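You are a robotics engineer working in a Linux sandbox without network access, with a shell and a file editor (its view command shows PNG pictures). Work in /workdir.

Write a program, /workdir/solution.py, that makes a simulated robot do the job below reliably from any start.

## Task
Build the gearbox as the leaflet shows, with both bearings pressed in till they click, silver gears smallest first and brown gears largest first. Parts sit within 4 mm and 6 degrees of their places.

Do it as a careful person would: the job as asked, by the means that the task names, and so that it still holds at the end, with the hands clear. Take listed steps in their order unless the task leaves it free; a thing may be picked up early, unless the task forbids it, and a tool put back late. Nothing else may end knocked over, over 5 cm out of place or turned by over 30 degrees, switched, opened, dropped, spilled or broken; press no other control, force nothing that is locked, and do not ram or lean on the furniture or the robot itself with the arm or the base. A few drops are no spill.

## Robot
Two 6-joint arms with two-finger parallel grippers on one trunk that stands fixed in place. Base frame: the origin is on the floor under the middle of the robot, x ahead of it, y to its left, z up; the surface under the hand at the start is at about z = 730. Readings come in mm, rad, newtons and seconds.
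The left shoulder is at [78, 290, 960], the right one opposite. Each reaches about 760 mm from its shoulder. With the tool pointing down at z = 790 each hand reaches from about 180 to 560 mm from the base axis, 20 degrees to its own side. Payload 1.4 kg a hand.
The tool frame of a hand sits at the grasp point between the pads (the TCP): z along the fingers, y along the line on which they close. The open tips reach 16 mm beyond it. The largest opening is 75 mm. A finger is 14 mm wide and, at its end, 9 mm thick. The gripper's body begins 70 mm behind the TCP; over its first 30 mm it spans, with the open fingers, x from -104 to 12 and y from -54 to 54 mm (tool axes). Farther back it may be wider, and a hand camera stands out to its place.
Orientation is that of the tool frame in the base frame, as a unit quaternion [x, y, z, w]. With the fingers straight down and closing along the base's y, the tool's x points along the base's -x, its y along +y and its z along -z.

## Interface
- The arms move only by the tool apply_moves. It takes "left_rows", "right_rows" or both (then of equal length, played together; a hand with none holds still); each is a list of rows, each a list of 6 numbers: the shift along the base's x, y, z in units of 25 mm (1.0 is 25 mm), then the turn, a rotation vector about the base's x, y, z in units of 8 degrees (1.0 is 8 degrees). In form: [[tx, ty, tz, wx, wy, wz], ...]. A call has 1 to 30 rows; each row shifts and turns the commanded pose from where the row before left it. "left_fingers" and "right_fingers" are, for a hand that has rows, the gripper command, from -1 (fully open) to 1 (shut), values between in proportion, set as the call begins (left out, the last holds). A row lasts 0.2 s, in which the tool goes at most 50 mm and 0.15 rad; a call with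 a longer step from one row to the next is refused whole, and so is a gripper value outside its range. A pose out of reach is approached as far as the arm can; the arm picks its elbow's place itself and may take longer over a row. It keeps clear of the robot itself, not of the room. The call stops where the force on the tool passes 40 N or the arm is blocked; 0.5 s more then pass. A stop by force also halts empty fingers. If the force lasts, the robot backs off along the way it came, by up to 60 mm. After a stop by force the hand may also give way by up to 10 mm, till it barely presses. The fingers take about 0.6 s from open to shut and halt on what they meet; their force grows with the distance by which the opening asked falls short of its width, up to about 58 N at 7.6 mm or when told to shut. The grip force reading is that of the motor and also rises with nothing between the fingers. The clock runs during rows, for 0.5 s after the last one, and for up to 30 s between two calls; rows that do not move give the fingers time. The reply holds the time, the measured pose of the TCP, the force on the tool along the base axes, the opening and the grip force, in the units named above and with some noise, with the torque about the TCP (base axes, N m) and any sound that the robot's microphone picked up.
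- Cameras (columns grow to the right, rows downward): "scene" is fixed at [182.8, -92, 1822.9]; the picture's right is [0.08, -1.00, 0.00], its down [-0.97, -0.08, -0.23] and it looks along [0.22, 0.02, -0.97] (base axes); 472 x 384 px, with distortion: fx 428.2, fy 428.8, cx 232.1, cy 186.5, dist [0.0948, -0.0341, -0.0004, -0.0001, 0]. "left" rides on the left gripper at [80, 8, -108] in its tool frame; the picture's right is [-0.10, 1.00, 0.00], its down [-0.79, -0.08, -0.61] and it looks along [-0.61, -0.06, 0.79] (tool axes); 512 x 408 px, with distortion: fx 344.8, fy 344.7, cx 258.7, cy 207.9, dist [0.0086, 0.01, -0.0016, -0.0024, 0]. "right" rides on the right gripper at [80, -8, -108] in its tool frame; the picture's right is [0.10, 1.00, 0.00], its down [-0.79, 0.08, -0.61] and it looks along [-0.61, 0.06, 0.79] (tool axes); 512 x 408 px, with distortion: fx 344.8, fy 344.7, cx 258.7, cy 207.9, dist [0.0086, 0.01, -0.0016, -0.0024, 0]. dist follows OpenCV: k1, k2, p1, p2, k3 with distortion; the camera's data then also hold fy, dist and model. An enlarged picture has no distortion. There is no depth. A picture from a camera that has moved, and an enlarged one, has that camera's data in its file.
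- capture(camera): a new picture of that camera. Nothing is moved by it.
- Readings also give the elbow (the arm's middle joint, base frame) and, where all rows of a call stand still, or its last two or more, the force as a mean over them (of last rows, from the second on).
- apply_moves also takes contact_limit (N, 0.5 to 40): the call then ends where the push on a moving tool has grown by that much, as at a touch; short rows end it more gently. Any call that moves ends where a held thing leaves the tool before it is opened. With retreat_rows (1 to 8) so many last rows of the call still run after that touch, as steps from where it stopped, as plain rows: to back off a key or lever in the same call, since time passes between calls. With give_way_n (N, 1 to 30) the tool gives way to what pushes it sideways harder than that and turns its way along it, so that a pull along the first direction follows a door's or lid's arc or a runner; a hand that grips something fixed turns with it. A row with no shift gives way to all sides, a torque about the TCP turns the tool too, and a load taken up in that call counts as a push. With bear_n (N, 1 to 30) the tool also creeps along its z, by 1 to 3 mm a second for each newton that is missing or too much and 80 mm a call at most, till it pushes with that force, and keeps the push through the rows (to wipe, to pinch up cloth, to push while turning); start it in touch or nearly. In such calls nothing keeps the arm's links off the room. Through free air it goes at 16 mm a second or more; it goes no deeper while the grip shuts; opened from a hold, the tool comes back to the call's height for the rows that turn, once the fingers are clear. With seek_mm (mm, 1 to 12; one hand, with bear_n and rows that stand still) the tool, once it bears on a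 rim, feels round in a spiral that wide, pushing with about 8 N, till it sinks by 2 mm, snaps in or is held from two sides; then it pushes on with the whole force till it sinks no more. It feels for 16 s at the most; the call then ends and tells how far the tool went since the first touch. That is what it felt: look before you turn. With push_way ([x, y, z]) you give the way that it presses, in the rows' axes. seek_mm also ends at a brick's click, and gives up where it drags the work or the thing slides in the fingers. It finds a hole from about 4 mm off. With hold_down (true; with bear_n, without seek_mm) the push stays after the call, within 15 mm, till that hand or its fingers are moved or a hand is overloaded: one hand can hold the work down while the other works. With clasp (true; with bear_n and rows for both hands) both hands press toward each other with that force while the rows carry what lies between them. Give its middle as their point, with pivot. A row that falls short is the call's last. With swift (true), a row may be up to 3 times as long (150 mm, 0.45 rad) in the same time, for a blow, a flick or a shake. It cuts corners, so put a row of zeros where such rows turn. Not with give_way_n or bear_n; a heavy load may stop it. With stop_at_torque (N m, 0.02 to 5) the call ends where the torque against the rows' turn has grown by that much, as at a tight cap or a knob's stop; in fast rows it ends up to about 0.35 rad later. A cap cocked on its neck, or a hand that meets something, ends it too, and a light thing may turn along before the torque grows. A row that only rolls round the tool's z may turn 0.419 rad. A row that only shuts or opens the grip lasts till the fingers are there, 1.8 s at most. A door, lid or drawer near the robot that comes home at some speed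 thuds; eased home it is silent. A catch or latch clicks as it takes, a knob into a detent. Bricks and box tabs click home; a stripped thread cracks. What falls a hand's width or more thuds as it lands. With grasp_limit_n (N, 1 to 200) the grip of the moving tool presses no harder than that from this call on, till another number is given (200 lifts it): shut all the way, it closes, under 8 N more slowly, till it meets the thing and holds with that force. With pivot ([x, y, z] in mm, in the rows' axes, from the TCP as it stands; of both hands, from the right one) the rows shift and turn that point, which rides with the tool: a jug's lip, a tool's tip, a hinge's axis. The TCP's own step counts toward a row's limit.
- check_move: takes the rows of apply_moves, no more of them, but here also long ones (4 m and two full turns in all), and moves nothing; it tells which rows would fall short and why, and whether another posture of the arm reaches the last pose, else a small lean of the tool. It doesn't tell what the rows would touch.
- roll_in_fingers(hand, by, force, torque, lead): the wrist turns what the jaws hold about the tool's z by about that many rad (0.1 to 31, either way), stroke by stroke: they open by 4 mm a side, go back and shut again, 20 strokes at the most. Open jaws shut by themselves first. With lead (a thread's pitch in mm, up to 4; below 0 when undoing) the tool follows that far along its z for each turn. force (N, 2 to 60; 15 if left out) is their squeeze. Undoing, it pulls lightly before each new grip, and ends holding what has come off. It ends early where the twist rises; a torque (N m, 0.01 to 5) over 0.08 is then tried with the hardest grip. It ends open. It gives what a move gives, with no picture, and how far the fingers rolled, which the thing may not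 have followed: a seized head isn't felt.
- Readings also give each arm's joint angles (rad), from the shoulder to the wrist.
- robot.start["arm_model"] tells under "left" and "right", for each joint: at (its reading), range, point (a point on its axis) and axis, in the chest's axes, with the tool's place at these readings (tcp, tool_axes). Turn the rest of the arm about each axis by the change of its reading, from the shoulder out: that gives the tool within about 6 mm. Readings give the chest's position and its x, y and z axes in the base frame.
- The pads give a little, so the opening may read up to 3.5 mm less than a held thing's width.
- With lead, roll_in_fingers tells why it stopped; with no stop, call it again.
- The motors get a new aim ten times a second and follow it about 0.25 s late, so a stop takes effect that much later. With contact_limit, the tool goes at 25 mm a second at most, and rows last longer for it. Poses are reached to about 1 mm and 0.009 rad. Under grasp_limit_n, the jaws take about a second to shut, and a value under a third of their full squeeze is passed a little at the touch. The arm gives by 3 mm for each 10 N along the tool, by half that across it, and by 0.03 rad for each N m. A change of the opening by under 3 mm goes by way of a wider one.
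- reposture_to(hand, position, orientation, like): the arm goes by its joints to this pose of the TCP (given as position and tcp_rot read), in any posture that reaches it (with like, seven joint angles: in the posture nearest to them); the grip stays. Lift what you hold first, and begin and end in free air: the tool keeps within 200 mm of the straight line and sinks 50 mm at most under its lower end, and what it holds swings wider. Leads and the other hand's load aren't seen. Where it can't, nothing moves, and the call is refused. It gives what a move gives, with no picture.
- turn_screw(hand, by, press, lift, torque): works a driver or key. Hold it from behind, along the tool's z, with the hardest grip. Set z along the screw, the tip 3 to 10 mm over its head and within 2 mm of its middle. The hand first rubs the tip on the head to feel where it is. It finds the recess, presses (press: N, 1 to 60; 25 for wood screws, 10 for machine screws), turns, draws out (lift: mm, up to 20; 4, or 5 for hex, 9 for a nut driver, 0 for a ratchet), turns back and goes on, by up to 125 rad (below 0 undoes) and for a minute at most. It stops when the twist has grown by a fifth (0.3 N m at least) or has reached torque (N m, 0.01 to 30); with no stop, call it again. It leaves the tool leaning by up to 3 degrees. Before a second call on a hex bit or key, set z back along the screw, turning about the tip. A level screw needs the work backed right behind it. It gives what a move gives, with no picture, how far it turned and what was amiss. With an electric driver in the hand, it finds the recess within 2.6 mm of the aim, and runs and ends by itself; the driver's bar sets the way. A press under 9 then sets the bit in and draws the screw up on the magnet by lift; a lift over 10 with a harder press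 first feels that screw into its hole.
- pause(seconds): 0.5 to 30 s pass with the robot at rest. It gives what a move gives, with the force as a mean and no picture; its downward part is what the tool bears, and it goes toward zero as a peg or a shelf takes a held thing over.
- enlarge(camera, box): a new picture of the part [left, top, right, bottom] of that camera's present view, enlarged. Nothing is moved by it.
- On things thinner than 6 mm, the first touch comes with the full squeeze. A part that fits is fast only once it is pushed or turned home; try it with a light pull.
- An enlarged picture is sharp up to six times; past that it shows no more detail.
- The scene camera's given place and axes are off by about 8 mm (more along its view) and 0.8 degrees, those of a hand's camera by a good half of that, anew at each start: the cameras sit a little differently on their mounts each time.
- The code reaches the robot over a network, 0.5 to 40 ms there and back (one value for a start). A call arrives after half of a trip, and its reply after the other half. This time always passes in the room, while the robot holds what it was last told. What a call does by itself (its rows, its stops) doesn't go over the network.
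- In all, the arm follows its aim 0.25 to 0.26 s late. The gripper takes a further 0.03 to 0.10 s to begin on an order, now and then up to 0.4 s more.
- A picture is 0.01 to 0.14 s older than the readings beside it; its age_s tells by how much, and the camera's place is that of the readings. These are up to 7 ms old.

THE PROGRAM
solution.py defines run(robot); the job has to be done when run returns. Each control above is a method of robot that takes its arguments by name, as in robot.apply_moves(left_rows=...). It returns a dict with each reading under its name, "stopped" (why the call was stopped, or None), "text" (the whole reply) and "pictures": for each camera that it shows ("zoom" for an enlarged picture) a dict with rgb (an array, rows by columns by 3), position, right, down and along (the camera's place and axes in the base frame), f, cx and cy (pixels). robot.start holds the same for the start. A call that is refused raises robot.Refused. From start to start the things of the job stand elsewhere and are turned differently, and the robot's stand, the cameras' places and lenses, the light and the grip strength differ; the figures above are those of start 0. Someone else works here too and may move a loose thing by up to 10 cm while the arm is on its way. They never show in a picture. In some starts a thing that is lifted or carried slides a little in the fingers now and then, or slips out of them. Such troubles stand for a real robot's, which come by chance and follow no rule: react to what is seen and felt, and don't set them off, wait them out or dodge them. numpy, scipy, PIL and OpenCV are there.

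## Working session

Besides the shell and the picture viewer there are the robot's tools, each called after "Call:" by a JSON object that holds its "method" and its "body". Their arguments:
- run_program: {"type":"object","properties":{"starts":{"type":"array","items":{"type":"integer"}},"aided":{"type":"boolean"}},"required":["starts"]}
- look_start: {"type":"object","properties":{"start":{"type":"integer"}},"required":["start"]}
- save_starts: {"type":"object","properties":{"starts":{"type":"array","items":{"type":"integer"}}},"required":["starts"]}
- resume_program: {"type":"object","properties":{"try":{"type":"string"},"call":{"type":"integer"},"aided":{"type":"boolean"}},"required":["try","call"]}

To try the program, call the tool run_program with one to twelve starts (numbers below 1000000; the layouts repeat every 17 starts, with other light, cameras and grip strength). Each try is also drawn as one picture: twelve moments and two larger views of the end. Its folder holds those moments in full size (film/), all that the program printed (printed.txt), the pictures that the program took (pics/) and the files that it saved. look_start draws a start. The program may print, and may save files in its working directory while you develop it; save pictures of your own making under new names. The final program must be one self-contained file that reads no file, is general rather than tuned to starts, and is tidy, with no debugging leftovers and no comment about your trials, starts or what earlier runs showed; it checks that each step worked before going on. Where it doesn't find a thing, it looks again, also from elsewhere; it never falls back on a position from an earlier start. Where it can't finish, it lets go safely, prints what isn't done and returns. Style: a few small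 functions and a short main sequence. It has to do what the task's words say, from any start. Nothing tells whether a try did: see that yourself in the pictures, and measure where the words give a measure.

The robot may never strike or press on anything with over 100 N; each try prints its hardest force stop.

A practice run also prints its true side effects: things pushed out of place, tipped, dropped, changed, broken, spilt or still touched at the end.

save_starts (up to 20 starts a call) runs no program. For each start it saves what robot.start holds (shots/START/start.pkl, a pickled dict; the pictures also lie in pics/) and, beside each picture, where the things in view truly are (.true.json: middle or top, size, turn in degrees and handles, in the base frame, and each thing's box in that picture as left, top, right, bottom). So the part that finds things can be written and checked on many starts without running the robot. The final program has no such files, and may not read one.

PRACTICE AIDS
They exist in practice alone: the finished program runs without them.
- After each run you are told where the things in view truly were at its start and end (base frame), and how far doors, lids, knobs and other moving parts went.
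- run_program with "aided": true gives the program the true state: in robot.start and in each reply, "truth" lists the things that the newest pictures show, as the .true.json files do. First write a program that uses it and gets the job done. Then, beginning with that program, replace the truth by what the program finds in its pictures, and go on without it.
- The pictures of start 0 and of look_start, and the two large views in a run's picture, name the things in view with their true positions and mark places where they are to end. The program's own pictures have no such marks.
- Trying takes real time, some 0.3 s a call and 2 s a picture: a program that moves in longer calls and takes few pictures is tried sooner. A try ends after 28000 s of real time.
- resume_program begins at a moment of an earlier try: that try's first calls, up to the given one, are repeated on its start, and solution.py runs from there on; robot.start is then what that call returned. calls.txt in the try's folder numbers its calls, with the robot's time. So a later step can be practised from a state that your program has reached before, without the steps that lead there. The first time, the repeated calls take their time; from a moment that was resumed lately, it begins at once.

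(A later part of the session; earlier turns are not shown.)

```bash
cd /workdir/src && wc -l *.py && cat a_head.py b_models.py c_vision.py
```

```text
   88 a_head.py
  345 b_models.py
  217 c_vision.py
  263 d_arm.py
  200 e_bench.py
  155 f_plan.py
  325 g_skills.py
 1593 total
"""Builds the gearbox: bearings, shafts, gears and bridge, in the leaflet's order.

Everything is found by fitting edge models to pictures of the hand cameras. The housing
serves as the gauge that tells how a hand truly stands. Lengths are in mm, angles in
degrees, poses are 4 x 4 matrices in the base frame.
"""
from functools import cached_property

import cv2
import numpy as np
from numpy.linalg import inv, norm
from scipy.spatial.transform import Rotation

TABLE = 730.0
SAFE = TABLE + 112          # whatever travels stays above this
HOPELESS = 500.0            # in planning, a cost of a few points is a liking; this much is a bar
UP = np.array([0.0, 0, 1])
RANDOM = np.random.default_rng(0)


class Setback(Exception):
    """A step did not work; it is tried again from a fresh look."""


class GiveUp(Exception):
    """The job can't be finished."""


class Lost(Setback):
    def __init__(self, part):
        super().__init__(f"the {part.name} is not where it should be")


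# ---------------------------------------------------------------- poses

def pose(position=(0, 0, 0), rotation=(0, 0, 0)):
    """Pose(s) from position(s) and rotation vector(s)."""
    position, rotation = np.broadcast_arrays(np.asarray(position, float), np.radians(rotation))
    result = np.tile(np.eye(4), position.shape[:-1] + (1, 1))
    matrices = Rotation.from_rotvec(rotation.reshape(-1, 3)).as_matrix()
    result[..., :3, :3] = matrices.reshape(result[..., :3, :3].shape)
    result[..., :3, 3] = position
    return result


def turn(axis, angle):
    return pose(rotation=np.multiply.outer(angle, np.eye(3)["xyz".index(axis)]))


DOWN = turn("y", 180)       # the tool with its fingers straight down


def rotation_of(poses):
    matrices = poses[..., :3, :3]
    return Rotation.from_matrix(matrices.reshape(-1, 3, 3)).as_rotvec(degrees=True).reshape(matrices.shape[:-1])


def angle_between(poses, other):
    return norm(rotation_of(poses @ inv(other)), axis=-1)


def carry(poses, points):
    """The points, given in the frame of the pose(s), in the outer frame."""
    moved = np.atleast_2d(points) @ np.swapaxes(poses[..., :3, :3], -1, -2) + poses[..., None, :3, 3]
    return moved if np.ndim(points) > 1 else moved[..., 0, :]


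def nudged(poses, about, shift, rotation):
    """The pose(s) turned about a point and shifted, in the outer frame."""
    return pose(about + shift, rotation) @ pose(-about) @ poses


def heading(vector):
    return np.degrees(np.arctan2(vector[..., 1], vector[..., 0]))


def tilt_of(placed):
    return np.degrees(np.arccos(np.clip(placed[..., 2, 2], -1, 1)))


def dot(vectors, others):
    return (vectors * others).sum(-1)


def unit(vectors):
    return vectors / (norm(vectors, axis=-1, keepdims=True) + 1e-12)


# ---------------------------------------------------------------- shapes
# An edge is a row of a point and the edge's direction there. A thing's edges come in two
# groups, and a picture has to show both for the thing to count as seen.

def circle(radius, z, count, x=0.0, y=0.0):
    angle = np.arange(count) * 2 * np.pi / count
    cos, sin = np.cos(angle), np.sin(angle)
    return np.c_[x + radius * cos, y + radius * sin, 0 * cos + z, -sin, cos, 0 * cos]


def line(start, end, count):
    start, span = np.array(start, float), np.subtract(end, start)
    return np.c_[start + np.outer((np.arange(count) + 0.5) / count, span), np.tile(unit(span), (count, 1))]


def front(edges):
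    return edges[edges[:, 0] > 0.2 * abs(edges[:, 1])]


def carry_edges(poses, edges):
    points = carry(poses, edges[:, :3])
    return np.concatenate([points, carry(poses, edges[:, :3] + edges[:, 3:]) - points], -1).reshape(-1, 6)


class Thing:
    """Something that can be seen. Its frame has the origin under its middle and z up."""
    round = True            # it may stand at any turn about its z
    colour = None           # "brown", "silver" or "red", judged at self.patches
    good = 0.55             # the least score that counts as seen
    shade = 0.0             # how much less will do where it stands steeply, with its face in the shade
    shown = 0.75            # the share of it that a picture should hold
    curved = 1.0            # how much straight edges count against a spot being its middle
    grip_height, leeway = 4.5, 2.5  # where the fingertips come to lie on it, and how exactly
    spare = 4.3             # how much higher they may lie where there is no room beside it
    depth = 0.0             # how far they reach on past that place
    doubt = 2.5             # the tilt that a picture can't be sure of
    lowered, caught = 2.0, 5.0      # heights over its seat: down to which the hand must be free; under which it may let go
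    period = 720.0          # after this turn about its z it looks the same
    steepest = 0.4          # the least cosine between its z and the line to the eye at which to search for it

    def __init__(self, name, radius, height, seat=(0, 0, 0)):
        self.name, self.radius, self.height, self.seat = name, radius, height, pose(seat)
        self.middle = np.array([0, 0, height / 2])
        self.size, self.width = radius, 2 * radius
        self.guides = np.zeros((1, 3))
        self.pose, self.score, self.last_place = None, 0.0, None
        self.placed = self.fitted = False       # let go at its seat; seen to sit there
        self.in_the_way = False                 # it has to be moved before its turn comes
        self.steps, self.tried = 0, []          # steps spent on it; tool poses at which it could not be taken
        self.detour = 14.0      # the cost of setting it down to take it anew

    @property
    def place(self):
        return carry(self.pose, self.middle)

    @property
    def strayed(self):
        """Whether it has once got away, so that it may lean or stand in any way."""
        return self.last_place is not None

    @property
    def doubtful(self):
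        return self.pose is None or not self.fitted and self.score < self.good + 0.2

    @cached_property
    def hull(self):
        return np.vstack(self.body())

    def lumps(self):
        return [carry(self.pose, lump) for lump in self.body()]

    def clearance(self, poses):
        """How far its lowest point is above the table, at each pose."""
        return (poses[..., 2, :3] @ self.hull.T).min(-1) + poses[..., 2, 3] - TABLE

    def forget(self):
        if self.pose is not None:
            self.last_place, self.pose, self.placed = self.place, None, False

    def turned_like(self, placed, other):
        """The pose, turned about its own z to match the other pose as far as the shape allows."""
        angle = heading((inv(placed) @ other)[:3, 0])
        return placed @ turn("z", angle if self.round else 180 * round(angle / 180))

    def holds(self, height=None, skew=0):
        """For each turn and each way of holding it, the tool's pose with the fingertips at that height."""
        slants, offsets = np.array(self.ways(), float).T
        tips = np.c_[np.clip(slants / 5, -4, 3) * (not self.depth), 0 * slants, 0 * slants + 16 - self.depth]
        places = np.c_[offsets, 0 * slants, 0 * slants + (height or self.grip_height)]
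        turns = turn("z", np.arange(0, 360, 10) if self.round else np.array([90, 270]))
        return turns[:, None] @ pose(places) @ turn("x", skew) @ turn("y", -slants) @ DOWN @ pose(-tips)

    def ways(self):
        """The slant between its z and the fingers, and how far past its middle the fingertips lie."""
        steep = [(slant, -6) for slant in (-42, -54, -66, -78, -90)]
        return steep + [(slant, 0) for slant in range(-30, 41, 5)] + [(slant, 2.5) for slant in (44.5, 48, 51)]

    def measure(self, holds):
        """The slant and the offset of these holds."""
        slants = np.degrees(np.arctan2(-holds[..., 2, 0], -holds[..., 2, 2]))
        return slants, norm(carry(holds, (0, 0, 16 - self.depth))[..., :2], axis=-1)

    def rise(self, placed):
        """How far the fingertips must rise from their hold to be clear of it."""
        top = carry(placed, self.hull)[:, 2].max()
        return top - carry(placed, (0, 0, self.grip_height))[2] + 8

    def hold_cost(self, holds):
        """How ill it would go into its seat from these holds."""
        slants, offsets = self.measure(holds)
        return (slants / 14) ** 2 + (offsets / self.size * 6) ** 2

    def steadied(self, seen, like):
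        """The seen pose with the other pose's z, if the two differ by less than a picture can tell."""
        axis = np.degrees(np.cross(seen[:3, 2], like[:3, 2]))
        close = seen[:3, 2] @ like[:3, 2] > np.cos(np.radians(self.doubt))
        return nudged(seen, carry(seen, (0, 0, self.height)), 0, axis) if close else seen

    def lays(self, slant):
        """The ways to set it down on the origin from a hold of this slant. If aslant, it falls flat by itself."""
        tilt = min(-slant - 15, 60) if slant < -35 else 0
        return [pose((0, 0, self.radius * np.sin(np.radians(tilt))), (0, tilt, 0))]

    def visible(self, group, cosine):
        """Which edges of a group show, for each cosine between its z and the line to the eye."""
        on_side = self.round & (self.outline[group][:, 2] < 0.8 * self.height)
        return (cosine[:, None] > self.steepest - 0.35) & ~(on_side & (cosine[:, None] > 0.62))

    def facing(self, poses, eye):
        """The same poses, with x as nearly toward the eye as the shape allows."""
        return poses @ turn("z", self.period * np.round(heading(carry(inv(poses), eye)) / self.period))

    def rests(self, grain):
        """Batches of random ways in which it may be turned on spots whose edges run along these headings."""
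        count = len(grain)
        tilts = [RANDOM.uniform(0, 35, count) * (RANDOM.random(count) < 0.5)]
        tilts += [RANDOM.uniform(35, 115, count).clip(0, 90) for _ in range(3 * self.strayed)]
        return [turn("z", RANDOM.uniform(0, 360, count)) @ turn("x", tilt) @ turn("z", 7 * grain) for tilt in tilts]

    def resting(self, poses, floor):
        """How likely it is that it rests at these poses, on something of this height."""
        odd = 0 if self.strayed else self.odd_tilt(poses)
        return 1 / (1 + ((self.clearance(poses) - floor - 3) / 28) ** 4 + (odd / 45) ** 4)

    def odd_tilt(self, poses):
        return tilt_of(poses)

    def body(self):
        """Convex lumps of points that enclose it."""
        return [np.vstack([circle(self.radius, z, 16)[:, :3] for z in (0, self.height)])]


class Bearing(Thing):
    colour, good, shade, doubt, period = "red", 0.65, 0.1, 6.5, 0.1

    def __init__(self, name, radius, height, seat):
        super().__init__(name, radius, height, seat)
        side = [line((0, y, 0.5), (0, y, 0.8 * height), 10) for y in (radius, -radius)] + [front(circle(radius, 0.5, 60))]
        rings = [circle(share * radius, height, 40) for share in (0.98, 0.577, 0.845, 0.436)]
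        self.outline = [np.vstack(rings[:2] + side), np.vstack(rings[2:])]
        self.patches = circle(0.71 * radius, height, 24)[:, :3]
        self.grip_height, self.leeway, self.spare = 0.48 * height, 0.17 * height, 0.2 * height
        self.entry, self.lowered, self.caught = 35 - seat[2], 27.5 - seat[2], 29.5 - seat[2]


class Gear(Thing):
    shade = 0.14

    def __init__(self, name, teeth, seat):
        pitch = 0.8 * teeth
        super().__init__(name, pitch - 0.6, 13.0, seat)
        self.colour = "brown" if "brown" in name else "silver"
        bore = 11.0 if self.colour == "brown" else 8.85
        root, tip, face = pitch - 2.3, pitch + 0.75, 11.5
        tooth = np.vstack([line((root, 1.75 * side, face), (tip, 0.66 * side, face), 4)[1:3] for side in (1, -1)]
                          + [circle(tip, face, 1), circle(root, face, 2 * teeth)[1:2]])
        ridge = np.vstack([line((tip, y, 2), (tip, y, 11), 4) for y in (0.66, -0.66)] + [circle(tip, 2, 1)])
        self.period = 360 / teeth
        turns = turn("z", np.arange(teeth) * self.period)
        self.outline = [np.vstack([carry_edges(turns, tooth), front(carry_edges(turns, ridge))]),
                        np.vstack([circle(bore + 2.85, 12.7, 36), circle(bore + 0.7, 12.9, 36), circle(bore, 11.2, 40)])]
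        self.patches = circle((bore + 1 + root) / 2, 12, 24)[:, :3]
        self.entry, self.lowered, self.caught = 97 - seat[2], max(64 - seat[2], 2), 70 - seat[2]


class Shaft(Thing):
    good, curved, steepest, period = 0.48, 0.0, -1, 0.1
    grip_height, leeway, spare, depth, doubt = 47.0, 3.0, 2.0, 4.5, 0.0
    entry, caught = 24.0, 10.0

    def __init__(self, name, journal, spline, seat):
        super().__init__(name, spline, 78.0, seat)
        self.colour = "brown" if "brown" in name else "shiny"
        collar = spline + 3.1
        self.profile = np.array([(0, journal - 1.2), (1.2, journal), (20.7, journal), (20.71, collar), (23.4, collar),
                                 (23.41, spline), (61, spline), (63.4, spline - 1.85), (63.41, 5.6), (74.5, 5.6), (78, 2.95)])
        self.size = 22.0
        self.patches = line((0, 0, 25), (0, 0, 70), 24)[:, :3]
        rings = [circle(radius, z, int(3 * radius)) for z, radius in np.delete(self.profile, (0, 6), 0)]
        flanks = [line((0, side * radius, low), (0, side * radius, high), count) for side in (1, -1)
                  for radius, low, high, count in ((journal, 2, 20, 10), (spline, 24, 61, 20), (5.6, 64, 74, 8))]
        self.outline = [np.vstack(rings), np.vstack(flanks)]
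        eyes = carry(turn("y", np.arange(0, 181, 5)), (0, 0, 250)) + self.middle
        self.sights = [np.array([self.unhidden(edges[:, :3], eye) for eye in eyes]) for edges in self.outline]

    def unhidden(self, points, eye):
        ray = points[:, None] + unit(eye - points)[:, None] * np.r_[0.5, 1:12, 12:60:2][:, None]
        return ~(norm(ray[..., :2], axis=-1) < np.interp(ray[..., 2], *self.profile.T, 0, 0) - 0.4).any(1)

    def visible(self, group, cosine):
        shown = self.sights[group][np.round(np.degrees(np.arccos(cosine)) / 5).astype(int)]
        return shown * (abs(cosine) < 0.97)[:, None]

    def rests(self, grain):
        spreads = (6, 30, 30) if self.strayed else (6,)
        return [turn("z", grain)] + [turn("z", grain) @ turn("y", RANDOM.normal(90, s, len(grain))) for s in spreads]

    def ways(self):
        return [(slant, 0) for slant in np.r_[-120:-70:10, 5:61:5, 70:130:10]] + [(65, -2)]

    def hold_cost(self, holds):
        slants = self.measure(holds)[0]
        return np.where(abs(slants - 33) < 35, np.minimum(((slants - 20) / 8) ** 2, abs(slants) / 12 + 1), 80)

    def lays(self, slant):
        return [np.eye(4), pose((-39, 0, self.radius + 2.5)) @ turn("y", 94)]

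    def odd_tilt(self, poses):
        return np.minimum(3 * tilt_of(poses), 1.6 * abs(tilt_of(poses) - 90))

    def body(self):
        return [np.vstack([circle(radius, z, 12)[:, :3] for z, radius in self.profile[index:index + 2]])
< truncated lines 330-412 >
...n self.WALLS], 1)
        posts = ([(x, y, 7.2, 30) for x, y in self.BOSSES] + [(x, y, 7.3, 15) for x in (-63, 63) for y in (-103, 103)]
                 + [(0, y, radius, 29.5) for y, radius in self.POCKETS] + [(0, -78, 7, 87), (0, 78, 7, 87)])
        return ([prism(plate, 8)] + [prism(np.vstack(piece), 30) for piece in zip(wall, np.roll(wall, 1, 0))]
                + [prism(circle(radius, 0, 12, x, y), top) for x, y, radius, top in posts])


class Fingers(Thing):
    """The outline of both fingers as their camera sees it, in the tool frame."""
    round, good, steepest = False, 0.7, -1
    CORNERS = np.array([(-34.9, 0, -24.6), (-7.3, 0.2, 16), (5.3, 0.1, 16.1), (6.2, 2.7, 16.2),
                        (6.3, 7.6, -11.9), (7.5, 18.8, -41)])

    def __init__(self, opening):
        super().__init__("fingers", 40.0, 0.0)
        corners = self.CORNERS + (0, opening / 2, 0)
        one = np.vstack([line(corners[i], corners[i + 1], count) for i, count in enumerate((20, 10, 6, 24, 20))])
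        self.outline = [one, one * (1, -1, 1, 1, -1, 1)]


def leaflet_parts():
    """The parts in the order in which they go in, each with its place in the housing."""
    small, large = 21.6, -21.6
    return [Bearing("small bearing", 14, 8, (0, small, 26)), Bearing("large bearing", 20, 12, (0, large, 22)),
            Shaft("silver shaft", 5.7, 8.2, (0, small, 13)), Shaft("brown shaft", 8.1, 10.1, (0, large, 13)),
            Gear("large brown gear", 34, (0, large, 37)), Gear("small silver gear", 20, (0, small, 37)),
            Gear("medium brown gear", 30, (0, large, 50)), Gear("medium silver gear", 24, (0, small, 50)),
            Gear("small brown gear", 25, (0, large, 63)), Gear("large silver gear", 29, (0, small, 63)),
            Bridge("bridge", (0, 0, 77))]


# ---------------------------------------------------------------- seeing

def sample(image, u, v):
    return cv2.remap(image, u.astype(np.float32), v.astype(np.float32), cv2.INTER_LINEAR)


class View:
    """One enlarged picture, with the pose of its camera."""

    def __init__(self, picture, camera):
        self.rgb, self.f, self.camera = np.ascontiguousarray(picture["rgb"]), picture["f"], camera
        self.lens = np.array([[self.f, 0, picture["cx"], 0], [0, self.f, picture["cy"], 0], [0, 0, 1, 0]])
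        image = cv2.GaussianBlur(np.sqrt(self.rgb.astype(np.float32) / 255 + 0.02), (0, 0), 1.0)
        self.slope = gx, gy = cv2.Sobel(image, -1, 1, 0, scale=1 / 8), cv2.Sobel(image, -1, 0, 1, scale=1 / 8)
        power = (gx * gx + gy * gy).mean(2) + 1e-12
        soft = sum(cv2.GaussianBlur(slope, (0, 0), 3) ** 2 for slope in self.slope).mean(2)
        crisp = np.maximum(power - soft, 0)
        self.faint = float(np.clip(2 * np.sqrt(np.quantile(power, 0.4)), 0.003, 0.006))
        self.field = np.dstack([(gx * gx - gy * gy).mean(2), (2 * gx * gy).mean(2), power])
        self.field *= (crisp / (crisp + self.faint ** 2) / power)[..., None]
        self.hide([])

    @property
    def eye(self):
        return self.camera[:3, 3]

    def hide(self, lumps):
        """Leaves out what these convex lumps cover."""
        self.shown = np.ones(self.rgb.shape[:2], np.float32)
        for lump in lumps:
            hull = cv2.convexHull(self.pixels(lump).clip(-9999, 9999).astype(np.int32))
            cv2.fillConvexPoly(self.shown, hull, 0)
        self.shown = cv2.erode(self.shown, np.ones((7, 7)), borderValue=0)
        field = self.field * self.shown[..., None]
        self.levels = [np.dstack([cv2.GaussianBlur(field[..., :2], (0, 0), blur), self.shown])
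                       for blur in (3.0, 1.5, 0.3)]

    def pixels(self, points):
        image = carry(self.lens @ inv(self.camera), points)
        return image[..., :2] / np.maximum(image[..., 2:], 1)

    def on_plane(self, pixels, z):
        rays = np.c_[(pixels - self.lens[:2, 2]) / self.f, np.ones(len(pixels))] @ self.camera[:3, :3].T
        return self.eye + rays * ((z - self.eye[2]) / np.minimum(rays[:, 2], -0.05))[:, None]

    def trace(self, edges, poses):
        """Pixel places and pixel directions of the edges, for each pose."""
        matrix = (self.lens @ inv(self.camera) @ poses).astype(np.float32)
        edges = edges.astype(np.float32)
        point, way = matrix[..., :3] @ edges[:, :3].T + matrix[..., 3:], matrix[..., :3] @ edges[:, 3:].T
        u, v = (point[:, axis] / np.maximum(point[:, 2], 1) for axis in (0, 1))
        return u, v, way[:, 0] - u * way[:, 2], way[:, 1] - v * way[:, 2]

    def cosines(self, thing, poses):
        return (unit(self.eye - carry(poses, thing.middle)) * poses[:, :3, 2]).sum(1).clip(-1, 1)

    def rate(self, thing, poses, level=2, most=400):
        """For each pose, how well the picture shows the thing's edges there, from 0 to 1."""
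        poses = thing.facing(poses, self.eye)
        cosines, shares = self.cosines(thing, poses), []
        for group, edges in enumerate(thing.outline):
            chosen = RANDOM.permutation(len(edges))[:most // len(thing.outline)]
            visible = thing.visible(group, cosines)[:, chosen]
            u, v, du, dv = self.trace(edges[chosen], poses)
            field = sample(self.levels[level], u, v) * visible[..., None]
            match = (field[..., 0] * (dv * dv - du * du) - field[..., 1] * 2 * du * dv) / (du * du + dv * dv + 1e-9)
            shares.append(match.sum(1) / np.maximum(field[..., 2].sum(1), thing.shown * visible.sum(1) + 1e-3))
        return np.prod(np.maximum(shares, 0.01), 0) ** (1 / len(shares)) if level else np.mean(shares, 0)

    def offsets(self, pixels, normals, reach):
        """How far along its normal the nearest clear edge lies from each pixel, and how sure that is."""
        steps = np.arange(-reach - 1, reach + 1.1, 0.5)
        u, v = (pixels[:, axis, None] + steps * normals[:, axis, None] for axis in (0, 1))
        gx, gy = (sample(slope, u, v) for slope in self.slope)
        nx, ny = normals[:, 0, None, None], normals[:, 1, None, None]
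        across, along = norm(gx * nx + gy * ny, axis=2) / 1.73, norm(gy * nx - gx * ny, axis=2) / 1.73
        inner = across[:, 1:-1]
        peak = (inner > across[:, :-2]) & (inner >= across[:, 2:]) & (inner > 2 * along[:, 1:-1])
        merit = peak * inner / (inner + 0.01) * np.exp(-(steps[1:-1] / reach) ** 2)
        row, best = np.arange(len(pixels)), merit.argmax(1) + 1
        before, top, after = across[row, best - 1], across[row, best], across[row, best + 1]
        offset = steps[best] + 0.25 * (before - after) / np.minimum(before - 2 * top + after, -1e-9)
        weight = (merit.max(1) > 0) * top ** 2 / (top ** 2 + self.faint ** 2) * sample(self.shown, u, v).min(1)
        return np.where(weight > 0, offset, 0), weight

    def snap(self, thing, placed, reaches=(3, 2, 2), stiffness=10.0):
        """Draws the thing's edges onto those of the picture; stiffness holds its turn back."""
        for reach in reaches:
            placed = thing.facing(placed, self.eye)
            cosine = self.cosines(thing, placed[None])
            edges = np.vstack([edges[thing.visible(group, cosine)[0] > 0] for group, edges in enumerate(thing.outline)])
            if len(edges) < 10:
                break
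            u, v, du, dv = (values[0] for values in self.trace(edges, placed[None]))
            normals = unit(np.c_[-dv, du])
            offset, weight = self.offsets(np.c_[u, v], normals, reach)
            local = carry(inv(self.camera) @ placed, edges[:, :3])
            pull = np.c_[normals, -(normals * local[:, :2]).sum(1) / local[:, 2]] * self.f / local[:, 2:]
            pull, about = pull @ self.camera[:3, :3].T, carry(placed, thing.middle)
            slope = np.c_[pull, np.cross(carry(placed, edges[:, :3]) - about, pull)]
            step = np.zeros(6)
            for _ in range(4):
                trust = weight / (1 + ((offset - slope @ step) / (0.3 * reach)) ** 2)
                step = np.linalg.solve(slope.T @ (slope * trust[:, None]) + np.diag([0.01] * 3 + [stiffness] * 3),
                                       slope.T @ (trust * offset))
            placed = nudged(placed, about, step[:3], np.degrees(step[3:]))
        return placed

    def scatter(self, thing, poses, pixels):
        """The poses, each jolted so that the thing's edges move by about so many pixels."""
        about = carry(poses, thing.middle)
        ray = about - self.eye
        step = pixels * norm(ray[0]) / self.f
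        noise = RANDOM.normal(size=(len(poses), 7)) * step * RANDOM.random((len(poses), 1))
        return nudged(poses, about, noise[:, :3] + ray * noise[:, 6:] / thing.size * 0.7,
                      np.degrees(noise[:, 3:6] / thing.size) * (1.6, 1.6, 1))

    def climb(self, thing, poses, rounds, likely):
        """Lets each guess climb to a better score, and thins them out from round to round."""
        for level, pixels, brood, keep in rounds:
            family = self.scatter(thing, np.repeat(poses, brood, 0), pixels)
            family[::brood] = poses
            scores = self.rate(thing, family, level, 120 + 60 * level) * likely(family)
            scores = scores.reshape(-1, brood)
            poses = family[np.arange(len(poses)) * brood + scores.argmax(1)][np.argsort(-scores.max(1))[:keep]]
        return poses

    def fit(self, thing, poses, likely):
        """The best pose near these guesses, with its score first."""
        poses = poses[np.argsort(-self.rate(thing, poses, 0, 100))[:30]]
        poses = self.climb(thing, poses, ((0, 4, 20, 20), (1, 3, 25, 12), (1, 2, 40, 8), (1, 1.5, 40, 4)), likely)
        poses = np.array([self.snap(thing, guess, (4, 3, 2, 2)) for guess in poses])
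        scores = self.rate(thing, poses)
        return scores.max(), poses[scores.argmax()]

    def follow(self, thing, placed, slack):
        """The score and pose of the thing, which should be within about slack mm of the given pose."""
        def likely(poses):
            """Seen from the side, a flatter outline would fit any streaks, so its tilt has to stay."""
            sideways = 1 - abs(self.cosines(thing, placed[None]))
            return 1 / (1 + (sideways * tilt_of(inv(placed) @ poses) / 12) ** 2)

        count = int(min(300 + 20 * slack ** 2, 5000))
        spread = RANDOM.normal(size=(count, 6)) * RANDOM.random((count, 1)) ** 0.5
        poses = nudged(placed, carry(placed, thing.middle), 0.7 * slack * spread[:, :3],
                       min(slack * 15 / thing.size, 4) * spread[:, 3:])
        guesses = [self.fit(thing, poses, likely)[1], placed]
        guesses += [self.snap(thing, guess, (16, 12, 8, 5, 3, 2, 2)[2 * (slack < 8):]) for guess in guesses]
        scores = self.rate(thing, np.array(guesses), most=2000)
        best = np.argmax(scores * likely(np.array(guesses)))
        return scores[best], guesses[best]

    def colour_share(self, thing, poses):
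        """For each pose, the share of the thing's face that has the thing's colour."""
        if thing.colour is None:
            return np.ones(len(poses))
        u, v = np.moveaxis(self.pixels(carry(poses, thing.patches)), -1, 0)
        red, green, blue = np.moveaxis(sample(self.rgb, u, v).astype(np.float32) + 1, -1, 0)
        yellowish = green - blue > 0.25 * (red - blue)
        brown = (blue < 0.45 * red) & (green < 0.7 * red) & yellowish
        is_red = (green < 0.62 * red) & ~yellowish
        shown = sample(self.shown, u, v)
        right = {"brown": brown, "red": is_red, "silver": blue > 0.6 * red, "shiny": ~brown & ~is_red}[thing.colour]
        return (right * shown).sum(1) / (shown.sum(1) + 0.5)

    def believes(self, thing, score, placed):
        """Whether the thing is there. Seen from the side, its face mirrors too much to tell its colour."""
        cosine, steep = self.cosines(thing, placed[None])[0], thing.strayed and tilt_of(placed) > 40
        mirrors = cosine < thing.steepest + 0.1 or steep and thing.colour == "silver" or thing.steepest < 0 and score > 0.6
        coloured = mirrors or self.colour_share(thing, placed[None])[0] > 0.5
        return coloured and cosine > thing.steepest - 0.2 and score + thing.shade * steep > thing.good

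    def in_line(self, point, thing):
        """Whether the point lies on the thing, as the picture has it."""
        marks = carry(thing.pose, np.vstack([thing.patches, thing.middle])) - self.eye
        return norm(np.cross(marks, unit(point - self.eye)), axis=1).min() < 12

    def spots(self, thing, count):
        """Random spots where edges are dense, and the heading along which the edges run there."""
        field = cv2.GaussianBlur(self.field, (0, 0), 9)
        busy = (field[..., 2] - thing.curved * norm(field[..., :2], axis=2)) * self.shown
        weight = np.maximum(busy - 0.12, 0).ravel() ** 2 + 1e-9
        v, u = np.divmod(RANDOM.choice(busy.size, count, p=weight / weight.sum()), busy.shape[1])
        grain = np.arctan2(field[v, u, 1], field[v, u, 0]) / 2
        pixels, along = np.c_[u, v] + RANDOM.random((count, 2)), np.c_[-np.sin(grain), np.cos(grain)]
        return pixels, heading(self.on_plane(pixels + along, TABLE) - self.on_plane(pixels, TABLE))

    def search(self, thing, allowed=lambda points, floor: True, floor=0.0, count=8000):
        """Likely poses of the thing at rest so high over the table, the best first, each with its score."""
        def likely(poses):
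            return thing.resting(poses, floor) * (self.cosines(thing, poses) > thing.steepest)

        pixels, grain = self.spots(thing, count)
        found = []
        for rests in thing.rests(grain + RANDOM.normal(0, 4, count) + RANDOM.choice((0, 180), count)):
            middle = carry(rests, thing.middle)
            heights = middle[:, 2] - thing.clearance(rests) + floor + RANDOM.normal(3, 5 + floor / 10, count)
            poses = pose(self.on_plane(pixels, heights) - middle) @ rests
            able = (self.colour_share(thing, poses) > 0.3) & (likely(poses) > 0)
            poses = poses[able & allowed(carry(poses, thing.middle), floor)]
            if not len(poses):
                continue
            poses = apart(thing, poses[np.argsort(-self.rate(thing, poses, 0, 60))], 5)[:100]
            poses = self.climb(thing, poses, ((0, 5, 20, 50), (0, 4, 25, 30), (1, 3, 30, 20), (1, 3, 30, 12)), likely)
            for guess in apart(thing, poses, 20)[:2]:
                score, placed = self.fit(thing, self.scatter(thing, np.repeat(guess[None], 100, 0), 3), likely)
                if likely(placed[None])[0] > 0.3 and self.believes(thing, score + 0.1, placed):
                    found.append((score, placed))
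        return sorted(found, key=lambda result: -result[0])


def apart(thing, poses, step):
    """The first of the poses in each square of this size."""
    squares = np.floor(carry(poses, thing.middle)[:, :2] / step) @ (1, 1e4)
    return poses[np.sort(np.unique(squares, return_index=True)[1])]
```

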